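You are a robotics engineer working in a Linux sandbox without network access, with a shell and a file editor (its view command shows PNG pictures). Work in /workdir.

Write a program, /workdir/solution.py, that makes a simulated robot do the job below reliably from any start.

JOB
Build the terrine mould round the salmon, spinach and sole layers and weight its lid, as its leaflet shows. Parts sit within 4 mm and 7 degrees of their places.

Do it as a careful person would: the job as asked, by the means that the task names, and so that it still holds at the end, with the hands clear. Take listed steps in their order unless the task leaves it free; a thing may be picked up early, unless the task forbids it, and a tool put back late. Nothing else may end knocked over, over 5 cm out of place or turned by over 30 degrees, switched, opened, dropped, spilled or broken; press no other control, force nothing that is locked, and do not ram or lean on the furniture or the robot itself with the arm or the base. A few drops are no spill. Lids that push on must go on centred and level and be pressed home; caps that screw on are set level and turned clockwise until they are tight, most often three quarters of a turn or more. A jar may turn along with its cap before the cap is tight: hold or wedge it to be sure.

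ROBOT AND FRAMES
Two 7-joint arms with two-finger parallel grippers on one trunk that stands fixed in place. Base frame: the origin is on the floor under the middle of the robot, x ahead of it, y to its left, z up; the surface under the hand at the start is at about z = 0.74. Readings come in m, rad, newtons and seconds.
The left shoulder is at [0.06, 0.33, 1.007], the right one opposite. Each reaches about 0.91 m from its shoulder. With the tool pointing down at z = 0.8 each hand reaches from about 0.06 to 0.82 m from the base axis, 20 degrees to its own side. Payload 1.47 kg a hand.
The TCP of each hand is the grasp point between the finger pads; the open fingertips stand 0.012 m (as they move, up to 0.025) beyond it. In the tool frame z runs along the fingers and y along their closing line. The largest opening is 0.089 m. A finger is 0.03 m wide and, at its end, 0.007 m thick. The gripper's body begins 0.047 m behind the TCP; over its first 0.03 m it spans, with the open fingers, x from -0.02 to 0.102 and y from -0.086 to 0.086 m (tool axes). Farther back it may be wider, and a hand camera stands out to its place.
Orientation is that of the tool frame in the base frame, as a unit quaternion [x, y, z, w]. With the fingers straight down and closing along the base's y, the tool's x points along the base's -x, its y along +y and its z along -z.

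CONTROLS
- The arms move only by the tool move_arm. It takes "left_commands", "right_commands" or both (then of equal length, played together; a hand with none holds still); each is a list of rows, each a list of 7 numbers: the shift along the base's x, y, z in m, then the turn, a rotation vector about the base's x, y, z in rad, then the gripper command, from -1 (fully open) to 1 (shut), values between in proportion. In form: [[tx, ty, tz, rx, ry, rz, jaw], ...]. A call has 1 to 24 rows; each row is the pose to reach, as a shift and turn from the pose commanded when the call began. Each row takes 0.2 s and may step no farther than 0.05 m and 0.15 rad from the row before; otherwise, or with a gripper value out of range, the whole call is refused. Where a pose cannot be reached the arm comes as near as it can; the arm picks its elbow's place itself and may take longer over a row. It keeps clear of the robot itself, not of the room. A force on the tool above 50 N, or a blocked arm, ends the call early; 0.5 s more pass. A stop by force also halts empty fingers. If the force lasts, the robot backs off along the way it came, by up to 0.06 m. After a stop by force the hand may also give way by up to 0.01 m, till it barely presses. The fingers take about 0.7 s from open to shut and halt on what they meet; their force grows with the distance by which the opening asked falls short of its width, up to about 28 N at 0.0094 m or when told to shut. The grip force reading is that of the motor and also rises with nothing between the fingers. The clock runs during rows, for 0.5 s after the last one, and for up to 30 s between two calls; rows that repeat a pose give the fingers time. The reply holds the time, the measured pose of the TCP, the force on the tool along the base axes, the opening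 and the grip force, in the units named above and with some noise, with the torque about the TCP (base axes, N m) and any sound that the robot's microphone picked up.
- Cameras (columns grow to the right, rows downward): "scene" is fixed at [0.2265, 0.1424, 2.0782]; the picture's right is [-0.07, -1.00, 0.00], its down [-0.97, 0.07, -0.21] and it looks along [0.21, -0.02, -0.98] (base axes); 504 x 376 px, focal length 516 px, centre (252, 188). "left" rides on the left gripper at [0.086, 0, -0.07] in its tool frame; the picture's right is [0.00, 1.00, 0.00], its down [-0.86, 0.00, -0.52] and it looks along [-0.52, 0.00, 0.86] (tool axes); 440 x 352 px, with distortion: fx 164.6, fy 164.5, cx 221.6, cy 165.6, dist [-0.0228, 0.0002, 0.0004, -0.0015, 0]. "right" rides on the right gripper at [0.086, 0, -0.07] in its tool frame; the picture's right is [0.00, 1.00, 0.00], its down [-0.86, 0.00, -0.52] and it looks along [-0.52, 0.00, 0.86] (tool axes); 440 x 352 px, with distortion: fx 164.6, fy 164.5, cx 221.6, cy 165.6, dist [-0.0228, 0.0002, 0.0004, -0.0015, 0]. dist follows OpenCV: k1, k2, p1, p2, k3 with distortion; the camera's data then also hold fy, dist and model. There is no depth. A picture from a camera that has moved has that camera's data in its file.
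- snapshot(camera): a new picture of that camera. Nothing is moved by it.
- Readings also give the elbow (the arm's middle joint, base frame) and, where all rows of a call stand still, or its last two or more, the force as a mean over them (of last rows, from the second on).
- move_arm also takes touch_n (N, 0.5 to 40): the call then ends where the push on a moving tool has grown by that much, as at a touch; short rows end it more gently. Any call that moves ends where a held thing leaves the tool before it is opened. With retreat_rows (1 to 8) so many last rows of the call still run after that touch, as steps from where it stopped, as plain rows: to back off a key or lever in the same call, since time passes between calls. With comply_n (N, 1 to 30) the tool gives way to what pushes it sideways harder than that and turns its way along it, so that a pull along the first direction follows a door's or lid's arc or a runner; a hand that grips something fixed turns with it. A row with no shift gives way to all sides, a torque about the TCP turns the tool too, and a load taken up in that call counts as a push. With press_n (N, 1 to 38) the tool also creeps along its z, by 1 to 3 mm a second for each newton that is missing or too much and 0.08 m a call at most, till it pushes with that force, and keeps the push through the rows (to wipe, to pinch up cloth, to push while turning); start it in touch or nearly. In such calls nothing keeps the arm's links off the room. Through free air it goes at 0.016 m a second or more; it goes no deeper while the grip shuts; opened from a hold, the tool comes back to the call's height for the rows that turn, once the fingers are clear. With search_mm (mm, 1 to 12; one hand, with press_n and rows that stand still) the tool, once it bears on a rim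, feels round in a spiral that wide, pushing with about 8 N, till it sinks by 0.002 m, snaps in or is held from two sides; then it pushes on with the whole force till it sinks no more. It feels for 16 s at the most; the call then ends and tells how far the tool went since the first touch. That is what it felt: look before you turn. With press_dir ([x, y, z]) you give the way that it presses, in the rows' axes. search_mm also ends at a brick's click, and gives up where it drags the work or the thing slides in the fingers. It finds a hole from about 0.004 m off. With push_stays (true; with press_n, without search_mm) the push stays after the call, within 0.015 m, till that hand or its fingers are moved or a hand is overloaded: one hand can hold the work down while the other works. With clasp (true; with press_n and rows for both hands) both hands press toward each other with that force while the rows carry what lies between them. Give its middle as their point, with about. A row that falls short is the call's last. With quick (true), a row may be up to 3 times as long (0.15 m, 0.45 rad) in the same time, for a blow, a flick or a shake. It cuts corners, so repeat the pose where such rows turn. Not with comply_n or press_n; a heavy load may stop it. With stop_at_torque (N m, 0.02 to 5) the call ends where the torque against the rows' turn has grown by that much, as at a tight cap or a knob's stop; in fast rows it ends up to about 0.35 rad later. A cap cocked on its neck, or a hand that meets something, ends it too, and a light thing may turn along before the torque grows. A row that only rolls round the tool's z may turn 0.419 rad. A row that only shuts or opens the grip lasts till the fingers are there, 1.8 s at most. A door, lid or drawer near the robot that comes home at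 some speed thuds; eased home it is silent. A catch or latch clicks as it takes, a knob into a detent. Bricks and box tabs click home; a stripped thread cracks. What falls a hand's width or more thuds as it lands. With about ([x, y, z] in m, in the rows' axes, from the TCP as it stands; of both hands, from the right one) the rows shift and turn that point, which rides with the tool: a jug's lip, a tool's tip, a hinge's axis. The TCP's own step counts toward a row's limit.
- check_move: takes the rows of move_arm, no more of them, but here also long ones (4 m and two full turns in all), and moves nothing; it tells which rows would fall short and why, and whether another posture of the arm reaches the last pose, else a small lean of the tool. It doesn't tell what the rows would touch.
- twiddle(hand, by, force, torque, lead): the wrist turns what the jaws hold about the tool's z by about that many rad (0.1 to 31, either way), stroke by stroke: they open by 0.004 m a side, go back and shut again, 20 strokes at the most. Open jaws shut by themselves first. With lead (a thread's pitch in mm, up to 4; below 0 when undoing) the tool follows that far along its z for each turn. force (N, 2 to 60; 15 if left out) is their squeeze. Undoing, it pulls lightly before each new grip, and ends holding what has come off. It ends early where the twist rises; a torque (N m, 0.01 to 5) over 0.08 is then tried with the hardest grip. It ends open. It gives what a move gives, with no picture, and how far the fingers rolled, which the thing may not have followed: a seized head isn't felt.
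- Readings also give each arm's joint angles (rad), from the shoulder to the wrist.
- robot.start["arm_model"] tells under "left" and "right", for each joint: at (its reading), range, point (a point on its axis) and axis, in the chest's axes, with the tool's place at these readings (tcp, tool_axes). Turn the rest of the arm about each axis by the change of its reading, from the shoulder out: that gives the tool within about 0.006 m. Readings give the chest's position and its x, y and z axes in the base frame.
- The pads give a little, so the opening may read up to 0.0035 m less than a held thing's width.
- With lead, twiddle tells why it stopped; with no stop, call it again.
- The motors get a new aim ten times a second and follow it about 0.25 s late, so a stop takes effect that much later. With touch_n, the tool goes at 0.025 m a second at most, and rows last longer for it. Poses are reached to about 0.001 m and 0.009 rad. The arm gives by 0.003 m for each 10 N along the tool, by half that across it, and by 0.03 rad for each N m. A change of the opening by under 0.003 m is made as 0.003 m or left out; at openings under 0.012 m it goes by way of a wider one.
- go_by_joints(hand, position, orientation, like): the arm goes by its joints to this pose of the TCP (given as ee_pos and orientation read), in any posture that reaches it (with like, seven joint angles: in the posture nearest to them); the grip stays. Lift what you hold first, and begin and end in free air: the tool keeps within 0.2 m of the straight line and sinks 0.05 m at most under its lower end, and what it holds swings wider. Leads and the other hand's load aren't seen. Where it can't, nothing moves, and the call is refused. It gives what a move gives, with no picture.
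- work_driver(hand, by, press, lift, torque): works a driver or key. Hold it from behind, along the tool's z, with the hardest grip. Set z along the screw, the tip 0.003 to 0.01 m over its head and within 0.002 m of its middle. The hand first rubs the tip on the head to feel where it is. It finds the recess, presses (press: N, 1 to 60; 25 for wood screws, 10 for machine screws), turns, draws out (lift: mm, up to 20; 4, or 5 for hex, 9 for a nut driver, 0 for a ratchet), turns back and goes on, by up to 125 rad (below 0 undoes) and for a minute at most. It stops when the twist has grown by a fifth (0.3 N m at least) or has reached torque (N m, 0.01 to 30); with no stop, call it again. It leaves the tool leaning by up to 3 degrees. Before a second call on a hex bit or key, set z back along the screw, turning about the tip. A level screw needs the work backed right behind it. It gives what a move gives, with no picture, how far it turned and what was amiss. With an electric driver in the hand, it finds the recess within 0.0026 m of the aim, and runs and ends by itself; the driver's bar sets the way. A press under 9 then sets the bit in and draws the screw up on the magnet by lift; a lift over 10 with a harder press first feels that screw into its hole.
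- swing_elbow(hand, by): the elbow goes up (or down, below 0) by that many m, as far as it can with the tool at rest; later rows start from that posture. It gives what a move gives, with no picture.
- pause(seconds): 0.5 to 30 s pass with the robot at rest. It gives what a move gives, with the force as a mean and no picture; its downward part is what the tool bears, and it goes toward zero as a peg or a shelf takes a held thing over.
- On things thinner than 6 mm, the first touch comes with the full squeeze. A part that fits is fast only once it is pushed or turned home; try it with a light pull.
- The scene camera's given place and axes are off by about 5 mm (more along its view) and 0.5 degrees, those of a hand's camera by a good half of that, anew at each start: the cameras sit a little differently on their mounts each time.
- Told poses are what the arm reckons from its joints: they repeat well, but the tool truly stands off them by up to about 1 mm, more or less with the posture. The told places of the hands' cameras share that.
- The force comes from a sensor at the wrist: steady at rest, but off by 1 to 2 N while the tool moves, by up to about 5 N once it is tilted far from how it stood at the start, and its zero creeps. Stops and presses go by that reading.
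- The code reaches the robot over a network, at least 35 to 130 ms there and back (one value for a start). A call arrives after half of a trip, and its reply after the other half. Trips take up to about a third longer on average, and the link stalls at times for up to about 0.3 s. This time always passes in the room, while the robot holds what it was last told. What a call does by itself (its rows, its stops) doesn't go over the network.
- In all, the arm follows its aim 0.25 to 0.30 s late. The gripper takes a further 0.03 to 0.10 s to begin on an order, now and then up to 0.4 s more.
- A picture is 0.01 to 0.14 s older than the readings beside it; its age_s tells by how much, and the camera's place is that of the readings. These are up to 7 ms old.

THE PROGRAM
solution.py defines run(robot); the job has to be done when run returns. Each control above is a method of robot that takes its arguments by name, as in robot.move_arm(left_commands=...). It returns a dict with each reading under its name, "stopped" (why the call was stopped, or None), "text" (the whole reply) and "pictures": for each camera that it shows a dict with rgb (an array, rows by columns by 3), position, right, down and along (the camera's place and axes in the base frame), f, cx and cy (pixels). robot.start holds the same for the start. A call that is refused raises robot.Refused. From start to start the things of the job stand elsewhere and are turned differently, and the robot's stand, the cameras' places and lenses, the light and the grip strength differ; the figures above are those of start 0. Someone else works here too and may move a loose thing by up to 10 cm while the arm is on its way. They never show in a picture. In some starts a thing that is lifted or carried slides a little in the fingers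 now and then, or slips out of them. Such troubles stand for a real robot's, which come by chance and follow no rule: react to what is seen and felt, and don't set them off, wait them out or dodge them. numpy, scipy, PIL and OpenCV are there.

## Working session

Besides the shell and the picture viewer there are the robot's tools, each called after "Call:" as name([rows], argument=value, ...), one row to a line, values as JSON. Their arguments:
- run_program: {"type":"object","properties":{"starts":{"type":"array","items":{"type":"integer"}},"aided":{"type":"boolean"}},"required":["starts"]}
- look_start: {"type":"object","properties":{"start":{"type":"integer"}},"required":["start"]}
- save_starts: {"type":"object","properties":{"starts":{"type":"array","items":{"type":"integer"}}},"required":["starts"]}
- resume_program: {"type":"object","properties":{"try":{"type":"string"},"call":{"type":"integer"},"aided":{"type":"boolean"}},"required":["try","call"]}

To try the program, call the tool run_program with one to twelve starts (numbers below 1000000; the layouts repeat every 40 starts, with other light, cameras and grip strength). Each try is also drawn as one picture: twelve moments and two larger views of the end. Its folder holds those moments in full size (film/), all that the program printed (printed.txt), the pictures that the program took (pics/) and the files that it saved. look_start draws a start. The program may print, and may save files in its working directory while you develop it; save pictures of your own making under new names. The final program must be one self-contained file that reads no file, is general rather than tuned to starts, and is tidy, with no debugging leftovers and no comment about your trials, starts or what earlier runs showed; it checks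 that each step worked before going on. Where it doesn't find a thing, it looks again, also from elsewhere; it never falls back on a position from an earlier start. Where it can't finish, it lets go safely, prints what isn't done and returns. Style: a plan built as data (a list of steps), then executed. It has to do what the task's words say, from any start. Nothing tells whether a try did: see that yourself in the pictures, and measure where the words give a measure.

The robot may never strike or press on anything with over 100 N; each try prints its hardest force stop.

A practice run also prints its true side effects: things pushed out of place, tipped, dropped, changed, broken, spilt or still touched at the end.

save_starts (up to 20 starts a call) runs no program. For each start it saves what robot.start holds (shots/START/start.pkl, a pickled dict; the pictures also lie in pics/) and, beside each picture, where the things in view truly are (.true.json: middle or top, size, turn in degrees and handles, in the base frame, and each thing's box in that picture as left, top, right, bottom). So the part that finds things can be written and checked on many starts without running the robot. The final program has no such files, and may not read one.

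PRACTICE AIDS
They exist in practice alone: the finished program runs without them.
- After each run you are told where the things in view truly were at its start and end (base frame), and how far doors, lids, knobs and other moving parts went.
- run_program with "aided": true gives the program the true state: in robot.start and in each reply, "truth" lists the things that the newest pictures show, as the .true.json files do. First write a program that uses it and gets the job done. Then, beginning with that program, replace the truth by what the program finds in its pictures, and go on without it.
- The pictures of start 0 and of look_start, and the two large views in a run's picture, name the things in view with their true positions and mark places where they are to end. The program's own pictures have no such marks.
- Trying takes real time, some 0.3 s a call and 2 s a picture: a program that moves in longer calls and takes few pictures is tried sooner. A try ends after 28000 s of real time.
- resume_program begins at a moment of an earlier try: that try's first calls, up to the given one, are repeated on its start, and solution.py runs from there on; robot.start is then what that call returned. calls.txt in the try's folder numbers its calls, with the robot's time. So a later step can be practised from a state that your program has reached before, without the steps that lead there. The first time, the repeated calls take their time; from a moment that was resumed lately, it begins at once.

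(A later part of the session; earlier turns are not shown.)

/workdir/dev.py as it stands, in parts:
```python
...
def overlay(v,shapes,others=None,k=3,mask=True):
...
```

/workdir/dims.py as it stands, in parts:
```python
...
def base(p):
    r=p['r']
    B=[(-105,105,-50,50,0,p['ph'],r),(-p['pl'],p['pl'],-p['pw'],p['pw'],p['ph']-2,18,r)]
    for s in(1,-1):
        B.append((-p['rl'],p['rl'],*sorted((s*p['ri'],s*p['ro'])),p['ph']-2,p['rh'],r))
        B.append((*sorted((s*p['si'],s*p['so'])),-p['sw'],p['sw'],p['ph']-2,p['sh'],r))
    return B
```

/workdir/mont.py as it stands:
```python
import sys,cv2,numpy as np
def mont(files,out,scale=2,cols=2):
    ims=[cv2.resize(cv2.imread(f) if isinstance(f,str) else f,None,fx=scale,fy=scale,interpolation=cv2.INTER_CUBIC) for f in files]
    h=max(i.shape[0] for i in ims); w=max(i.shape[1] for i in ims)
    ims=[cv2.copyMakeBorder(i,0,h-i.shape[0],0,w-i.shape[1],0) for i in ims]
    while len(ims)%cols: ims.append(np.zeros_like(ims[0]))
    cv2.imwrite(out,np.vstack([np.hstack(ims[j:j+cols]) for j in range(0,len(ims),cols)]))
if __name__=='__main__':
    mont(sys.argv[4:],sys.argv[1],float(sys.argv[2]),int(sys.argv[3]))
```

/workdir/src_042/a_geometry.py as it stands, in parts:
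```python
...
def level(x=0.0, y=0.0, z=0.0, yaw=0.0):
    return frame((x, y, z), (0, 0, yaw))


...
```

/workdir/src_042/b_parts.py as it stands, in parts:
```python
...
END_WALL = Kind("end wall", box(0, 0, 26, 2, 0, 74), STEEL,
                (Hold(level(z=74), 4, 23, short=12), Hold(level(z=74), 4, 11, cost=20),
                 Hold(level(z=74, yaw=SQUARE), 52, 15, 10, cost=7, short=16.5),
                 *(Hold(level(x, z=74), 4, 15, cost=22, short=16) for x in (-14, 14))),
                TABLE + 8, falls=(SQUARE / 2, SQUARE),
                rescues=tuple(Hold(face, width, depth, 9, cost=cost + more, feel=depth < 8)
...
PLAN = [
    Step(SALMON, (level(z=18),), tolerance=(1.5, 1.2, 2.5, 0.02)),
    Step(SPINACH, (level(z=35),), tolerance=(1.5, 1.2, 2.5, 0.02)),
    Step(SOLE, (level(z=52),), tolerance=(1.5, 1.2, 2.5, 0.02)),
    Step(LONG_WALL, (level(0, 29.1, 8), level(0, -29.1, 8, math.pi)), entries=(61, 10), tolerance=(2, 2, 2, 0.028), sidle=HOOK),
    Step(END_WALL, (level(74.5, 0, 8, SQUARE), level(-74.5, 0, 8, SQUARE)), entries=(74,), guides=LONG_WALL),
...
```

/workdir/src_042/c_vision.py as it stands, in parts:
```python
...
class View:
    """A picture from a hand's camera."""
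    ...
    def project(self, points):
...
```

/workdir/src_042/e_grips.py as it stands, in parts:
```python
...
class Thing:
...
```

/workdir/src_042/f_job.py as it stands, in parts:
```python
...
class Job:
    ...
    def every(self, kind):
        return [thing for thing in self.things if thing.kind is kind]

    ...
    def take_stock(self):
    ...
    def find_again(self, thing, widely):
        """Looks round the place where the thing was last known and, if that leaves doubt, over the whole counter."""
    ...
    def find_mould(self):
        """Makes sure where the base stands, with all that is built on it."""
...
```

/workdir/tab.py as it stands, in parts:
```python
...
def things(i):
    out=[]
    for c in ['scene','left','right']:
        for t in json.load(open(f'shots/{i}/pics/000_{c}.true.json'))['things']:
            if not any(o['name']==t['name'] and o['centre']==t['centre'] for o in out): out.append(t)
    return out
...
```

View /workdir/v/a.png

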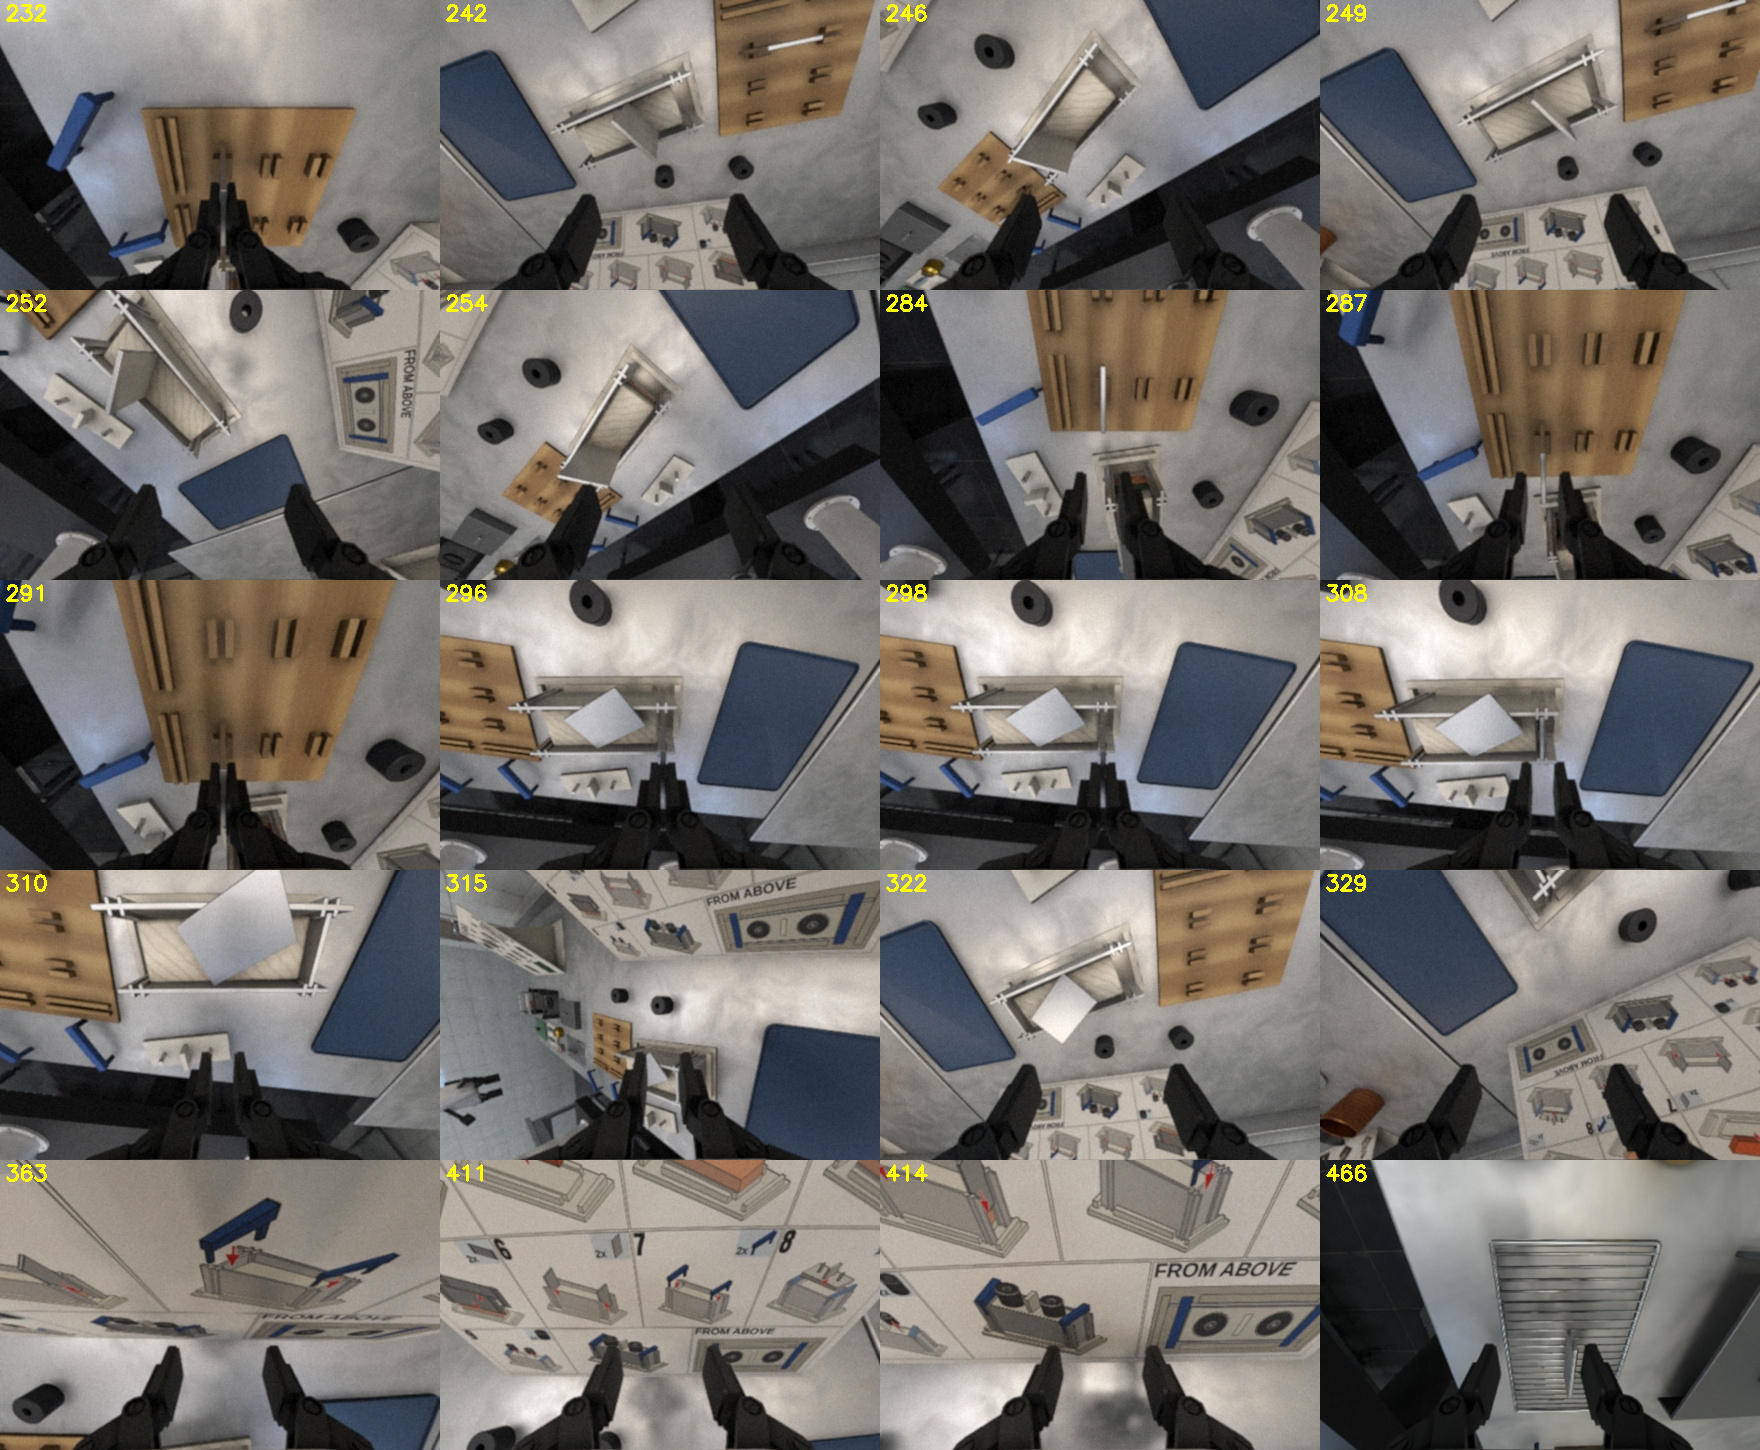

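```bash
cd /workdir; cat x_drops.py x_inject.py; sed -n 188,218p runs/042_start251/calls.txt | tr '\n' ';'; cat runs/042_start251/pics/242_right.json; head -30 t9.py; ls -d runs/*/ | wc -l; du -sh runs; df -h /workdir | tail -1; nproc; free -g | head -2
```

```text
def run(robot):
    import pickle
    job = Job(robot); job.take_stock()
    rng = np.random.default_rng(int(abs(robot.start['left_ee_pos'][0]) * 1e5))
    truths = []
    snap = robot.snapshot
    class R:
        def __getattr__(s, n): return getattr(robot, n)
        def snapshot(s, **k):
            r = snap(**k); truths.append(r.get('truth')); return r
    for a in job.arms: a.robot = R()
    out = []
    todo = [job.every(LONG_WALL)[0], job.every(END_WALL)[0], job.every(END_WALL)[1], job.every(CLAMP)[0], job.every(WEIGHT)[0], job.every(LID)[0], job.every(SOLE)[0]]
    for thing in todo:
        try:
            grip = choose_grip(job.arms, thing, thing.pose, 20, job.besides(thing))
            if grip is None: continue
            arm = grip.arm
            job.pick(thing, grip)
            h = rng.uniform(35, 120); share = max(rng.uniform(-.6, .8), 0) * (h > 90 or thing.kind not in (LONG_WALL, END_WALL) and h > 70)
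            arm.lift(h, 15)
            d = (job.base.pose - arm.pose)[:2, 3] * share
            goal = level(*d) @ arm.aimed
            if share: arm.move(goal)
            way = level(*unit((job.base.pose - arm.pose)[:2, 3]) * rng.uniform(0, 6), rng.uniform(0, 8))
            arm.asked = min(arm.opening + 12, WIDEST)
            arm.play([way @ arm.aimed, way @ way @ arm.aimed, way @ way @ way @ arm.aimed, way @ way @ way @ arm.aimed])
            thing.pose = arm.pose @ inverse(grip.tool)
            arm.lift(40, 20)
            n = len(truths)
            job.look_around(job.nearest(thing.pose[:3, 3]), thing.pose[:3, 3], HIGH)
            out.append(dict(kind=thing.kind.name, index=job.things.index(thing), things=[(t.kind.name, t.pose) for t in job.things], views=list(range(len(_views) - 3, len(_views))), truth=truths[n:], h=h, share=share))
            job.things.remove(thing)
        except Trouble as t:
            LOG('TROUBLE', t); grip.arm.set_opening(60); grip.arm.lift(60, 20)
    n = len(truths); job.survey()
    out.append(dict(kind=None, views=list(range(len(_views) - 6, len(_views))), truth=truths[n:]))
    pickle.dump(out, open('drops.pkl', 'wb'))
_carry = Job.carry
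_todo = [END_WALL, CLAMP, WEIGHT]
def carry2(self, thing, grip, goal):
    if thing.kind in _todo:
        _todo.remove(thing.kind); arm = grip.arm
        rng = np.random.default_rng(int(abs(thing.pose[0, 3]) * 1e3))
        arm.lift(20, 7); arm.lift(rng.uniform(65, 90) if thing.kind in (END_WALL, LONG_WALL) else rng.uniform(25, 50), 20)
        way = unit((np.array([500, 0]) - arm.pose[:2, 3])) * (rng.uniform(0, 70) if thing.kind is not CLAMP else 20)
        if thing.kind is LONG_WALL: way = np.array([-100, -30])
        turn = rng.choice([-1, 1]) * (0.7 if thing.kind is WEIGHT else 0.45)
        arm.move(level(*way, 25 * (thing.kind is WEIGHT)) @ arm.aimed @ frame(turn=(turn, -0.75 * (thing.kind is WEIGHT), 0)))
        arm.set_opening(arm.opening + 14); arm.lift(30, 15)
        LOG('INJECTED', thing.kind.name)
        raise Trouble('dev drop')
    _carry(self, thing, grip, goal)
Job.carry = carry2
188 331.2 s move_arm;189 331.3 s snapshot;190 336.3 s move_arm;191 337.6 s move_arm;192 339.6 s go_by_joints;193 340.8 s move_arm;194 340.8 s snapshot;195 342.2 s move_arm;196 343.5 s move_arm;197 343.6 s snapshot;198 346.2 s move_arm;199 347.4 s move_arm;200 348.8 s move_arm;201 348.8 s snapshot;202 350.2 s move_arm;203 351.8 s move_arm;204 354.4 s move_arm;205 355.5 s move_arm;206 357.1 s move_arm;207 358.3 s move_arm;208 359.8 s move_arm;209 363.2 s go_by_joints;210 363.3 s snapshot;211 367.2 s move_arm;212 367.3 s snapshot;213 371.3 s move_arm;214 371.3 s snapshot;215 373.5 s move_arm;216 378.1 s go_by_joints;217 378.2 s snapshot;218 382.2 s move_arm;{"position": [0.5154, -0.062, 1.0149], "right": [0.2082, 0.9781, -0.0043], "down": [0.8367, -0.1758, 0.5187], "along": [0.5066, -0.1116, -0.8549], "f": 164.6, "cx": 221.6, "cy": 165.6, "fy": 164.5, "dist": [-0.0228, 0.0002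, 0.0004, -0.0015, 0], "model": "radial", "age_s": 0.041}import t5,sys
from t5 import *
lay=t5.layout
def job(a):
    i,dx,dy=a
    def jl(i):
        T=lay(i)
        for t in T: t.pose=level(dx,dy)@t.pose
        return T
    t5.layout=jl
    return f'{dx:3d},{dy:3d} '+t5.one(i)
if __name__=='__main__':
    from multiprocessing import Pool
    for l in Pool(2).imap(job,[(i,dx,dy) for i in map(int,sys.argv[1:]) for dx,dy in ((4,3),(4,-3),(12,0))]): print(l,flush=True)
203
14G	runs
/dev/vda        252G   16G   66G  20% /
2
               total        used        free      shared  buff/cache   available
Mem:               3           0           3           0           0           3
```

```bash
cd /workdir; cat > replay.py <<'EOF'
from dev import *
import dev, os
def pic(d,n):
    f=glob.glob(f'/workdir/runs/{d}/pics/{n:03d}_*.png')[0]
    p=json.load(open(f[:-3]+'json')); p['rgb']=cv2.imread(f)[...,::-1].copy(); p['name']=f.split('_')[-1][:-4]; return p
def numbers(d): return sorted(int(os.path.basename(f)[:3]) for f in glob.glob(f'/workdir/runs/{d}/pics/*.png') if not os.path.basename(f).startswith('000'))
class Rob:
    def __init__(s,d): s.start=pickle.load(open('/workdir/shots/0/start.pkl','rb')); s.d=d
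def mkjob(d):
    job=Job(Rob(d)); arms={a.name:a for a in job.arms}; N=numbers(d)
    def views(ns):
        out=[]
        for n in ns:
            p=pic(d,n); a=arms[p['name']]; a.opening=88.8; out.append(View(p,a))
        return out
    job.views=views; job.queue=list(N)
    def take(k):
        ns=job.queue[:k]; del job.queue[:k]; return views(ns)
    job.survey=lambda: take(6); job.look_around=lambda *a: take(3)
    job.take_stock()
    return job
EOF
cat > q13.py <<'EOF'
from replay import *
import dev
job=mkjob('042_start251')
dev.LOG=print
for st in PLAN[:4]:
    for t,p in zip(job.every(st.kind),st.places): t.place=p; t.pose=job.base.pose@p
w=job.every(END_WALL); print([x.pose[:3,3] for x in w])
th=min(w,key=lambda t:t.pose[1,3]); print(th.pose[:3,3])
job.queue=[242,244,246,249,252,254,258,260,262,265,267,269,274,276,278]
job.find_mould()
th.pose=level(580,-110,850,0); job.find_again(th,False)
pickle.dump(([(t.kind.name,t.pose,t.place) for t in job.things],[a.mount for a in job.arms]),open('/tmp/state251.pkl','wb'))
EOF
OMP_NUM_THREADS=1 python3 q13.py 2>&1 | cut -c1-150
```

```text
[array([522.12,  69.6 , 747.65]), array([522.28, 159.6 , 747.38])]
[522.12  69.6  747.65]
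mould [ 571.   -119.69  739.97] [-0.39  1.13  0.29] [-0.43  0.27 -1.02] 0.62
  candidate 0 end wall [531.97 -52.57 858.9 ] tilt 3 0.0 0.26 0.31 0.22
  candidate 0 end wall [531.78 -52.37 855.93] tilt 6 0.025 0.26 0.33 0.21
  candidate 1 end wall [562.61 -60.44 823.74] tilt 90 0.0 0.25 0.36 0.1
  candidate 1 end wall [560.08 -61.06 819.69] tilt 90 0.025 0.25 0.34 0.07
  candidate 2 end wall [562.43 -81.18 847.22] tilt 49 0.025 0.25 0.43 0.28
  candidate 3 end wall [525.32 -76.04 859.12] tilt 0 0.0 0.24 0.3 0.21
  candidate 3 end wall [523.49 -72.18 859.09] tilt 4 0.025 0.24 0.29 0.18
  candidate 4 end wall [ 704.42 -189.47  858.88] tilt 0 0.0 0.24 0.22 0.15
  candidate 4 end wall [ 703.   -188.26  859.21] tilt 1 0.025 0.24 0.24 0.14
  candidate 5 end wall [ 581.83 -192.04  784.8 ] tilt 1 0.0 0.23 0.37 0.18
  candidate 5 end wall [ 583.09 -191.61  779.8 ] tilt 4 0.025 0.23 0.4 0.1
  candidate 6 end wall [ 582.17 -191.28  785.92] tilt 0 0.0 0.23 0.36 0.18
  candidate 6 end wall [ 583.51 -190.96  783.47] tilt 3 0.025 0.23 0.37 0.09
  candidate 7 end wall [556.   -35.39 795.05] tilt 2 0.0 0.21 0.26 0.14
  candidate 7 end wall [550.88 -33.9  792.  ] tilt 10 0.025 0.21 0.4 0.25
  candidate 8 end wall [ 584.29 -192.41  794.61] tilt 1 0.0 0.21 0.47 0.22
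  candidate 8 end wall [ 584.14 -192.58  793.18] tilt 2 0.025 0.21 0.45 0.19
  candidate 9 end wall [559.91 -51.14 784.97] tilt 0 0.0 0.21 0.23 0.14
  candidate 9 end wall [554.34 -34.69 782.5 ] tilt 21 0.025 0.21 0.38 0.23
  candidate 10 end wall [558.52 -50.96 785.9 ] tilt 1 0.0 0.21 0.29 0.11
  candidate 10 end wall [554.86 -34.82 783.19] tilt 21 0.025 0.21 0.36 0.22
  candidate 11 end wall [636.98   6.95 794.98] tilt 2 0.0 0.21 0.2 0.14
  candidate 11 end wall [634.93   1.71 793.45] tilt 6 0.025 0.21 0.14 0.07
  candidate 12 end wall [ 473.91 -120.56  777.1 ] tilt 2 0.0 0.21 0.24 0.16
  candidate 12 end wall [ 473.94 -121.    777.51] tilt 4 0.025 0.21 0.22 0.12
  candidate 13 end wall [ 576.57 -145.12  823.99] tilt 90 0.0 0.21 0.49 0.21
  candidate 13 end wall [ 576.61 -145.45  823.1 ] tilt 90 0.025 0.21 0.44 0.27
  candidate 14 end wall [486.82  -2.78 785.61] tilt 1 0.0 0.2 0.25 0.17
  candidate 14 end wall [488.39  -1.27 788.3 ] tilt 7 0.025 0.2 0.31 0.18
  candidate 15 end wall [634.18 -32.26 745.99] tilt 95 0.025 0.2 0.4 0.14
  candidate 16 end wall [634.41 -33.49 750.5 ] tilt 107 0.025 0.2 0.34 0.17
  candidate 17 end wall [552.44  -3.66 775.77] tilt 29 0.025 0.2 0.37 0.16
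  candidate 18 end wall [627.98 -34.49 759.4 ] tilt 91 0.025 0.2 0.32 0.19
  candidate 19 end wall [633.24 -34.34 759.86] tilt 90 0.0 0.2 0.36 0.24
  candidate 19 end wall [635.14 -34.57 752.78] tilt 86 0.025 0.2 0.37 0.22
  candidate 20 end wall [593.05 -63.42 855.64] tilt 46 0.025 0.19 0.31 0.18
  candidate 21 end wall [635.14 -32.62 749.7 ] tilt 90 0.0 0.19 0.31 0.15
  candidate 21 end wall [634.74 -32.64 747.83] tilt 86 0.025 0.19 0.24 0.13
  candidate 22 end wall [481.81  -6.83 784.91] tilt 0 0.0 0.19 0.23 0.15
  candidate 22 end wall [487.    -0.24 785.19] tilt 8 0.025 0.19 0.26 0.15
  candidate 23 end wall [ 452.21 -127.39  772.95] tilt 41 0.025 0.19 0.36 0.21
  candidate 24 end wall [635.19 -32.82 750.67] tilt 90 0.0 0.19 0.32 0.15
  candidate 24 end wall [634.77 -32.32 748.8 ] tilt 84 0.025 0.19 0.28 0.16
  candidate 25 end wall [614.13 -17.51 779.05] tilt 42 0.025 0.18 0.4 0.16
  candidate 26 end wall [553.29 -24.72 786.77] tilt 49 0.025 0.18 0.34 0.12
  candidate 27 end wall [616.03  -8.57 768.73] tilt 42 0.025 0.18 0.44 0.25
  candidate 28 end wall [480.9  -38.11 760.13] tilt 90 0.0 0.18 0.32 0.21
  candidate 28 end wall [481.37 -40.85 757.38] tilt 85 0.025 0.18 0.4 0.24
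  candidate 29 end wall [615.5  -18.01 779.75] tilt 43 0.025 0.18 0.43 0.22
  candidate 30 end wall [ 578.89 -202.19  781.78] tilt 20 0.025 0.18 0.49 0.18
  candidate 31 end wall [ 449.11 -120.98  779.48] tilt 44 0.025 0.18 0.32 0.18
  candidate 32 end wall [ 497.74 -136.8   772.34] tilt 49 0.025 0.17 0.31 0.17
  candidate 33 end wall [479.69 -32.65 751.1 ] tilt 89 0.0 0.17 0.35 0.2
  candidate 33 end wall [480.06 -34.49 750.86] tilt 87 0.025 0.17 0.29 0.16
  candidate 34 end wall [479.62 -32.33 750.21] tilt 89 0.0 0.17 0.32 0.17
  candidate 34 end wall [480.23 -34.75 750.7 ] tilt 87 0.025 0.17 0.31 0.18
  candidate 35 end wall [621.35 -19.19 781.27] tilt 43 0.025 0.17 0.43 0.24
  candidate 36 end wall [653.53  -9.53 776.92] tilt 0 0.0 0.17 0.17 0.11
  candidate 36 end wall [652.84  -4.25 778.78] tilt 9 0.025 0.17 0.25 0.12
  candidate 37 end wall [524.75 -18.56 776.92] tilt 1 0.0 0.17 0.24 0.16
  candidate 37 end wall [524.27 -19.15 775.88] tilt 2 0.025 0.17 0.25 0.12
  candidate 38 end wall [558.01  -9.47 785.28] tilt 27 0.025 0.17 0.31 0.17
  candidate 39 end wall [ 581.81 -190.97  823.38] tilt 91 0.0 0.17 0.37 0.12
  candidate 39 end wall [ 583.94 -190.58  825.79] tilt 89 0.025 0.17 0.43 0.24
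  candidate 40 end wall [ 662.77 -143.93  849.44] tilt 45 0.025 0.17 0.32 0.18
  candidate 41 end wall [495.04 -65.17 774.18] tilt 47 0.025 0.17 0.33 0.18
  candidate 42 end wall [ 501.8  -141.58  767.62] tilt 63 0.025 0.17 0.37 0.21
  candidate 43 end wall [634.87 -32.22 742.06] tilt 90 0.0 0.17 0.28 0.13
  candidate 43 end wall [634.71 -31.22 744.28] tilt 84 0.025 0.17 0.23 0.1
  candidate 44 end wall [561.05 -43.55 783.81] tilt 18 0.025 0.17 0.4 0.11
  candidate 45 end wall [ 453.89 -122.88  784.24] tilt 47 0.025 0.17 0.3 0.17
  candidate 46 end wall [ 497.43 -143.91  761.  ] tilt 108 0.025 0.16 0.28 0.15
  candidate 47 end wall [613.07 -27.58 772.8 ] tilt 48 0.025 0.16 0.25 0.08
  candidate 48 end wall [ 462.95 -125.26  778.26] tilt 17 0.025 0.16 0.31 0.17
  candidate 49 end wall [455.77 -17.63 763.51] tilt 34 0.025 0.16 0.25 0.06
  candidate 50 end wall [480.98 -38.98 754.89] tilt 108 0.025 0.16 0.31 0.17
  candidate 51 end wall [ 495.69 -141.31  761.64] tilt 63 0.025 0.16 0.3 0.17
  candidate 52 end wall [ 497.16 -143.    752.76] tilt 108 0.025 0.16 0.41 0.24
  candidate 53 end wall [624.86 -41.49 758.47] tilt 105 0.025 0.16 0.23 0.12
  candidate 54 end wall [638.61 -96.83 775.55] tilt 18 0.025 0.16 0.19 0.09
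  candidate 55 end wall [467.2  -27.44 751.5 ] tilt 92 0.025 0.16 0.29 0.16
  candidate 56 end wall [ 476.28 -122.54  792.53] tilt 16 0.025 0.16 0.28 0.15
  candidate 57 end wall [611.39 -32.78 782.67] tilt 45 0.025 0.16 0.2 0.06
  candidate 58 end wall [538.24  -7.86 749.28] tilt 96 0.025 0.15 0.35 0.09
  candidate 59 end wall [567.45 -40.32 779.33] tilt 54 0.025 0.15 0.37 0.18
  candidate 60 end wall [ 497.2  -143.74  749.71] tilt 90 0.0 0.15 0.46 0.19
  candidate 60 end wall [ 497.08 -143.56  748.43] tilt 88 0.025 0.15 0.4 0.22
  candidate 61 end wall [ 478.72 -140.53  791.74] tilt 16 0.025 0.15 0.28 0.15
  candidate 62 end wall [493.07  -6.75 785.42] tilt 13 0.025 0.15 0.27 0.14
  candidate 63 end wall [ 472.16 -108.27  782.37] tilt 17 0.025 0.15 0.25 0.13
  candidate 64 end wall [506.42 -23.87 790.33] tilt 24 0.025 0.15 0.24 0.12
  candidate 65 end wall [ 497.26 -143.94  750.7 ] tilt 90 0.0 0.15 0.45 0.19
  candidate 65 end wall [ 497.07 -143.45  748.34] tilt 88 0.025 0.15 0.39 0.22
  candidate 66 end wall [552.75 -19.31 782.12] tilt 21 0.025 0.15 0.23 0.08
  candidate 67 end wall [481.37 -40.28 757.17] tilt 94 0.025 0.15 0.39 0.22
  candidate 68 end wall [633.24 -20.1  758.47] tilt 60 0.025 0.15 0.32 0.15
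  candidate 69 end wall [ 496.93 -144.22  741.99] tilt 90 0.0 0.15 0.41 0.17
  candidate 69 end wall [ 496.92 -144.25  742.02] tilt 90 0.025 0.15 0.39 0.14
  candidate 70 end wall [480.79 -27.73 769.86] tilt 63 0.025 0.14 0.26 0.13
  candidate 71 end wall [486.72 -73.67 759.65] tilt 109 0.025 0.14 0.27 0.14
  candidate 72 end wall [631.2  -25.88 767.87] tilt 65 0.025 0.14 0.35 0.19
  candidate 73 end wall [485.16 -58.91 766.58] tilt 44 0.025 0.14 0.43 0.18
  candidate 74 end wall [538.5  -10.43 756.61] tilt 98 0.025 0.14 0.33 0.16
  candidate 75 end wall [479.21 -31.4  742.07] tilt 90 0.0 0.14 0.31 0.15
  candidate 75 end wall [479.62 -32.26 746.13] tilt 84 0.025 0.14 0.35 0.15
  candidate 76 end wall [ 581.64 -222.69  777.6 ] tilt 48 0.025 0.14 0.33 0.12
  candidate 77 end wall [551.19 -21.09 774.76] tilt 51 0.025 0.14 0.42 0.19
  candidate 78 end wall [ 493.21 -145.24  759.98] tilt 90 0.0 0.14 0.27 0.17
  candidate 78 end wall [ 494.78 -145.    761.36] tilt 92 0.025 0.14 0.3 0.16
  candidate 79 end wall [ 581.55 -225.62  778.97] tilt 45 0.025 0.14 0.26 0.1
  candidate 80 end wall [472.14 -29.01 763.53] tilt 70 0.025 0.13 0.23 0.11
locate end wall [562.43 -81.18 847.22] tilt 49 -79 0.28
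  candidate 0 end wall [ 810.73 -326.34  776.89] tilt 0 0.0 0.33 0.39 0.3
  candidate 0 end wall [ 810.4  -327.51  775.99] tilt 3 0.025 0.33 0.44 0.27
  candidate 1 end wall [308.71 286.25 777.03] tilt 2 0.0 0.3 0.52 0.38
  candidate 1 end wall [305.24 291.39 777.61] tilt 7 0.025 0.3 0.26 0.14
  candidate 2 end wall [ 282.61 -429.47  776.79] tilt 1 0.0 0.29 0.2 0.14
  candidate 2 end wall [ 283.01 -428.23  776.74] tilt 3 0.025 0.29 0.24 0.15
  candidate 3 end wall [428.86 436.58 741.66] tilt 89 0.0 0.28 0.63 0.44
  candidate 3 end wall [428.88 436.18 738.85] tilt 94 0.025 0.28 0.67 0.29
  candidate 4 end wall [ 370.76 -447.83  741.49] tilt 90 0.0 0.27 0.34 0.23
  candidate 4 end wall [ 370.9  -450.04  737.6 ] tilt 88 0.025 0.27 0.47 0.19
  candidate 5 end wall [375.36 328.8  741.39] tilt 90 0.0 0.25 0.4 0.27
  candidate 5 end wall [373.83 330.11 737.01] tilt 87 0.025 0.25 0.44 0.15
  candidate 6 end wall [368.75 304.72 767.54] tilt 47 0.025 0.23 0.33 0.17
  candidate 7 end wall [482.4  400.82 765.77] tilt 46 0.025 0.21 0.53 0.26
  candidate 8 end wall [396.65  -7.95 766.63] tilt 44 0.025 0.21 0.43 0.21
locate end wall [428.86 436.58 741.66] tilt 89 1 0.44
  candidate 0 end wall [554.84 345.6  858.85] tilt 1 0.0 0.3 0.15 0.11
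  candidate 0 end wall [556.99 347.58 854.66] tilt 3 0.025 0.3 0.11 0.05
  candidate 1 end wall [431.51 436.58 742.41] tilt 89 0.0 0.3 0.59 0.44
  candidate 1 end wall [431.56 436.41 743.06] tilt 89 0.025 0.3 0.56 0.39
  candidate 2 end wall [439.63 326.92 741.56] tilt 89 0.0 0.27 0.56 0.37
  candidate 2 end wall [440.   326.39 739.92] tilt 87 0.025 0.27 0.63 0.24
  candidate 3 end wall [472.79 326.82 741.89] tilt 90 0.0 0.25 0.56 0.39
  candidate 3 end wall [472.77 326.47 741.06] tilt 89 0.025 0.25 0.62 0.29
  candidate 4 end wall [480.25 383.46 760.2 ] tilt 91 0.0 0.25 0.52 0.37
  candidate 4 end wall [480.   383.34 761.64] tilt 92 0.025 0.25 0.59 0.39
  candidate 5 end wall [390.69 493.81 777.  ] tilt 1 0.0 0.25 0.13 0.09
  candidate 5 end wall [390.57 490.57 777.  ] tilt 4 0.025 0.25 0.14 0.06
  candidate 6 end wall [479.91 381.67 751.2 ] tilt 89 0.025 0.24 0.6 0.39
  candidate 7 end wall [538.44 425.89 859.22] tilt 2 0.0 0.24 0.25 0.17
  candidate 7 end wall [541.52 425.22 857.02] tilt 11 0.025 0.24 0.23 0.13
  candidate 8 end wall [391.13 485.18 784.7 ] tilt 1 0.0 0.24 0.17 0.12
  candidate 8 end wall [390.18 485.98 783.43] tilt 2 0.025 0.24 0.16 0.09
  candidate 9 end wall [447.02 468.94 776.96] tilt 1 0.0 0.23 0.23 0.16
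  candidate 9 end wall [447.02 468.94 776.87] tilt 1 0.025 0.23 0.22 0.13
  candidate 10 end wall [481.89 381.01 757.94] tilt 92 0.025 0.23 0.55 0.36
  candidate 11 end wall [430.03 392.65 749.18] tilt 91 0.025 0.23 0.59 0.36
  candidate 12 end wall [486.61 377.16 795.28] tilt 0 0.0 0.23 0.34 0.24
  candidate 12 end wall [486.8  377.56 795.91] tilt 3 0.025 0.23 0.26 0.15
  candidate 13 end wall [351.09 330.63 859.12] tilt 1 0.0 0.23 0.18 0.13
  candidate 13 end wall [353.18 332.74 862.13] tilt 1 0.025 0.23 0.13 0.07
  candidate 14 end wall [379.79 335.84 749.33] tilt 90 0.0 0.23 0.48 0.33
  candidate 14 end wall [377.99 338.08 744.22] tilt 96 0.025 0.23 0.47 0.23
  candidate 15 end wall [429.62 435.43 751.29] tilt 89 0.0 0.22 0.58 0.4
  candidate 15 end wall [430.64 435.28 748.48] tilt 94 0.025 0.22 0.58 0.38
  candidate 16 end wall [392.68 539.79 794.93] tilt 1 0.0 0.22 0.39 0.27
  candidate 16 end wall [392.69 539.45 795.94] tilt 2 0.025 0.22 0.37 0.23
  candidate 17 end wall [379.81 338.16 750.14] tilt 90 0.0 0.22 0.53 0.36
  candidate 17 end wall [378.03 338.1  744.32] tilt 96 0.025 0.22 0.47 0.23
  candidate 18 end wall [373.45 533.16 778.52] tilt 10 0.025 0.22 0.34 0.21
  candidate 19 end wall [457.03 509.64 795.04] tilt 1 0.0 0.22 0.29 0.2
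  candidate 19 end wall [451.12 499.34 792.65] tilt 14 0.025 0.22 0.36 0.22
  candidate 20 end wall [415.1  532.37 786.04] tilt 0 0.0 0.22 0.32 0.22
  candidate 20 end wall [414.95 532.24 785.34] tilt 7 0.025 0.22 0.33 0.2
  candidate 21 end wall [444.38 466.83 785.03] tilt 1 0.0 0.22 0.21 0.14
  candidate 21 end wall [443.64 467.7  786.77] tilt 2 0.025 0.22 0.23 0.13
  candidate 22 end wall [467.73 562.98 772.78] tilt 50 0.025 0.22 0.39 0.24
  candidate 23 end wall [465.92 555.29 782.07] tilt 48 0.025 0.22 0.44 0.28
  candidate 24 end wall [439.68 326.71 743.31] tilt 97 0.025 0.22 0.61 0.2
  candidate 25 end wall [455.08 521.84 784.75] tilt 1 0.0 0.22 0.28 0.19
  candidate 25 end wall [459.07 519.69 785.33] tilt 1 0.025 0.22 0.27 0.16
  candidate 26 end wall [439.28 544.47 793.  ] tilt 14 0.025 0.21 0.36 0.22
  candidate 27 end wall [389.98 487.17 785.73] tilt 0 0.0 0.21 0.16 0.11
  candidate 27 end wall [390.93 484.91 785.21] tilt 4 0.025 0.21 0.18 0.1
  candidate 28 end wall [427.87 339.76 747.09] tilt 105 0.025 0.21 0.47 0.15
  candidate 29 end wall [429.66 435.4  750.29] tilt 90 0.0 0.21 0.53 0.36
  candidate 29 end wall [429.57 432.22 752.08] tilt 95 0.025 0.21 0.56 0.36
  candidate 30 end wall [480.25 382.97 751.1 ] tilt 90 0.0 0.21 0.5 0.34
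  candidate 30 end wall [481.96 381.53 754.13] tilt 88 0.025 0.21 0.57 0.36
  candidate 31 end wall [480.99 396.01 749.79] tilt 90 0.0 0.21 0.6 0.41
  candidate 31 end wall [478.16 396.94 743.48] tilt 91 0.025 0.21 0.74 0.48
locate end wall [478.16 396.94 743.48] tilt 91 1 0.48
```

```bash
cd /workdir; cat >> replay.py <<'EOF'
def load_state(d,f):
    job=Job(Rob(d)); arms={a.name:a for a in job.arms}
    T,M=pickle.load(open(f,'rb'))
    K={k.name:k for k in KN.values()}
    job.things=[Thing(K[n],p,pl) for n,p,pl in T]; job.base=job.things[0]
    for a,m in zip(job.arms,M): a.mount=m
    def views(ns):
        out=[]
        for n in ns:
            p=pic(d,n); a=arms[p['name']]; a.opening=88.8; out.append(View(p,a))
        return out
    job.views=views
    return job
def crop(v,shapes,spot,k=4,r=75,others=None):
    im=overlay(v,shapes,k=k,mask=False); c=(v.project(np.array(spot,float))*k).astype(int); R=r*k
    im=cv2.copyMakeBorder(im,R,R,R,R,0); return im[max(c[1],0):max(c[1],0)+2*R,max(c[0],0):max(c[0],0)+2*R]
EOF
cat > q14.py <<'EOF'
from replay import *
job=load_state('042_start251','/tmp/state251.pkl')
ims=[crop(v,[],(575,-118,830),r=65) for v in job.views([242,244,246,249,252,254])]
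cv2.imwrite('v/a.png',np.vstack([np.hstack(ims[:3]),np.hstack(ims[3:])]))
EOF
python3 q14.py
```

```text
(no output)
```

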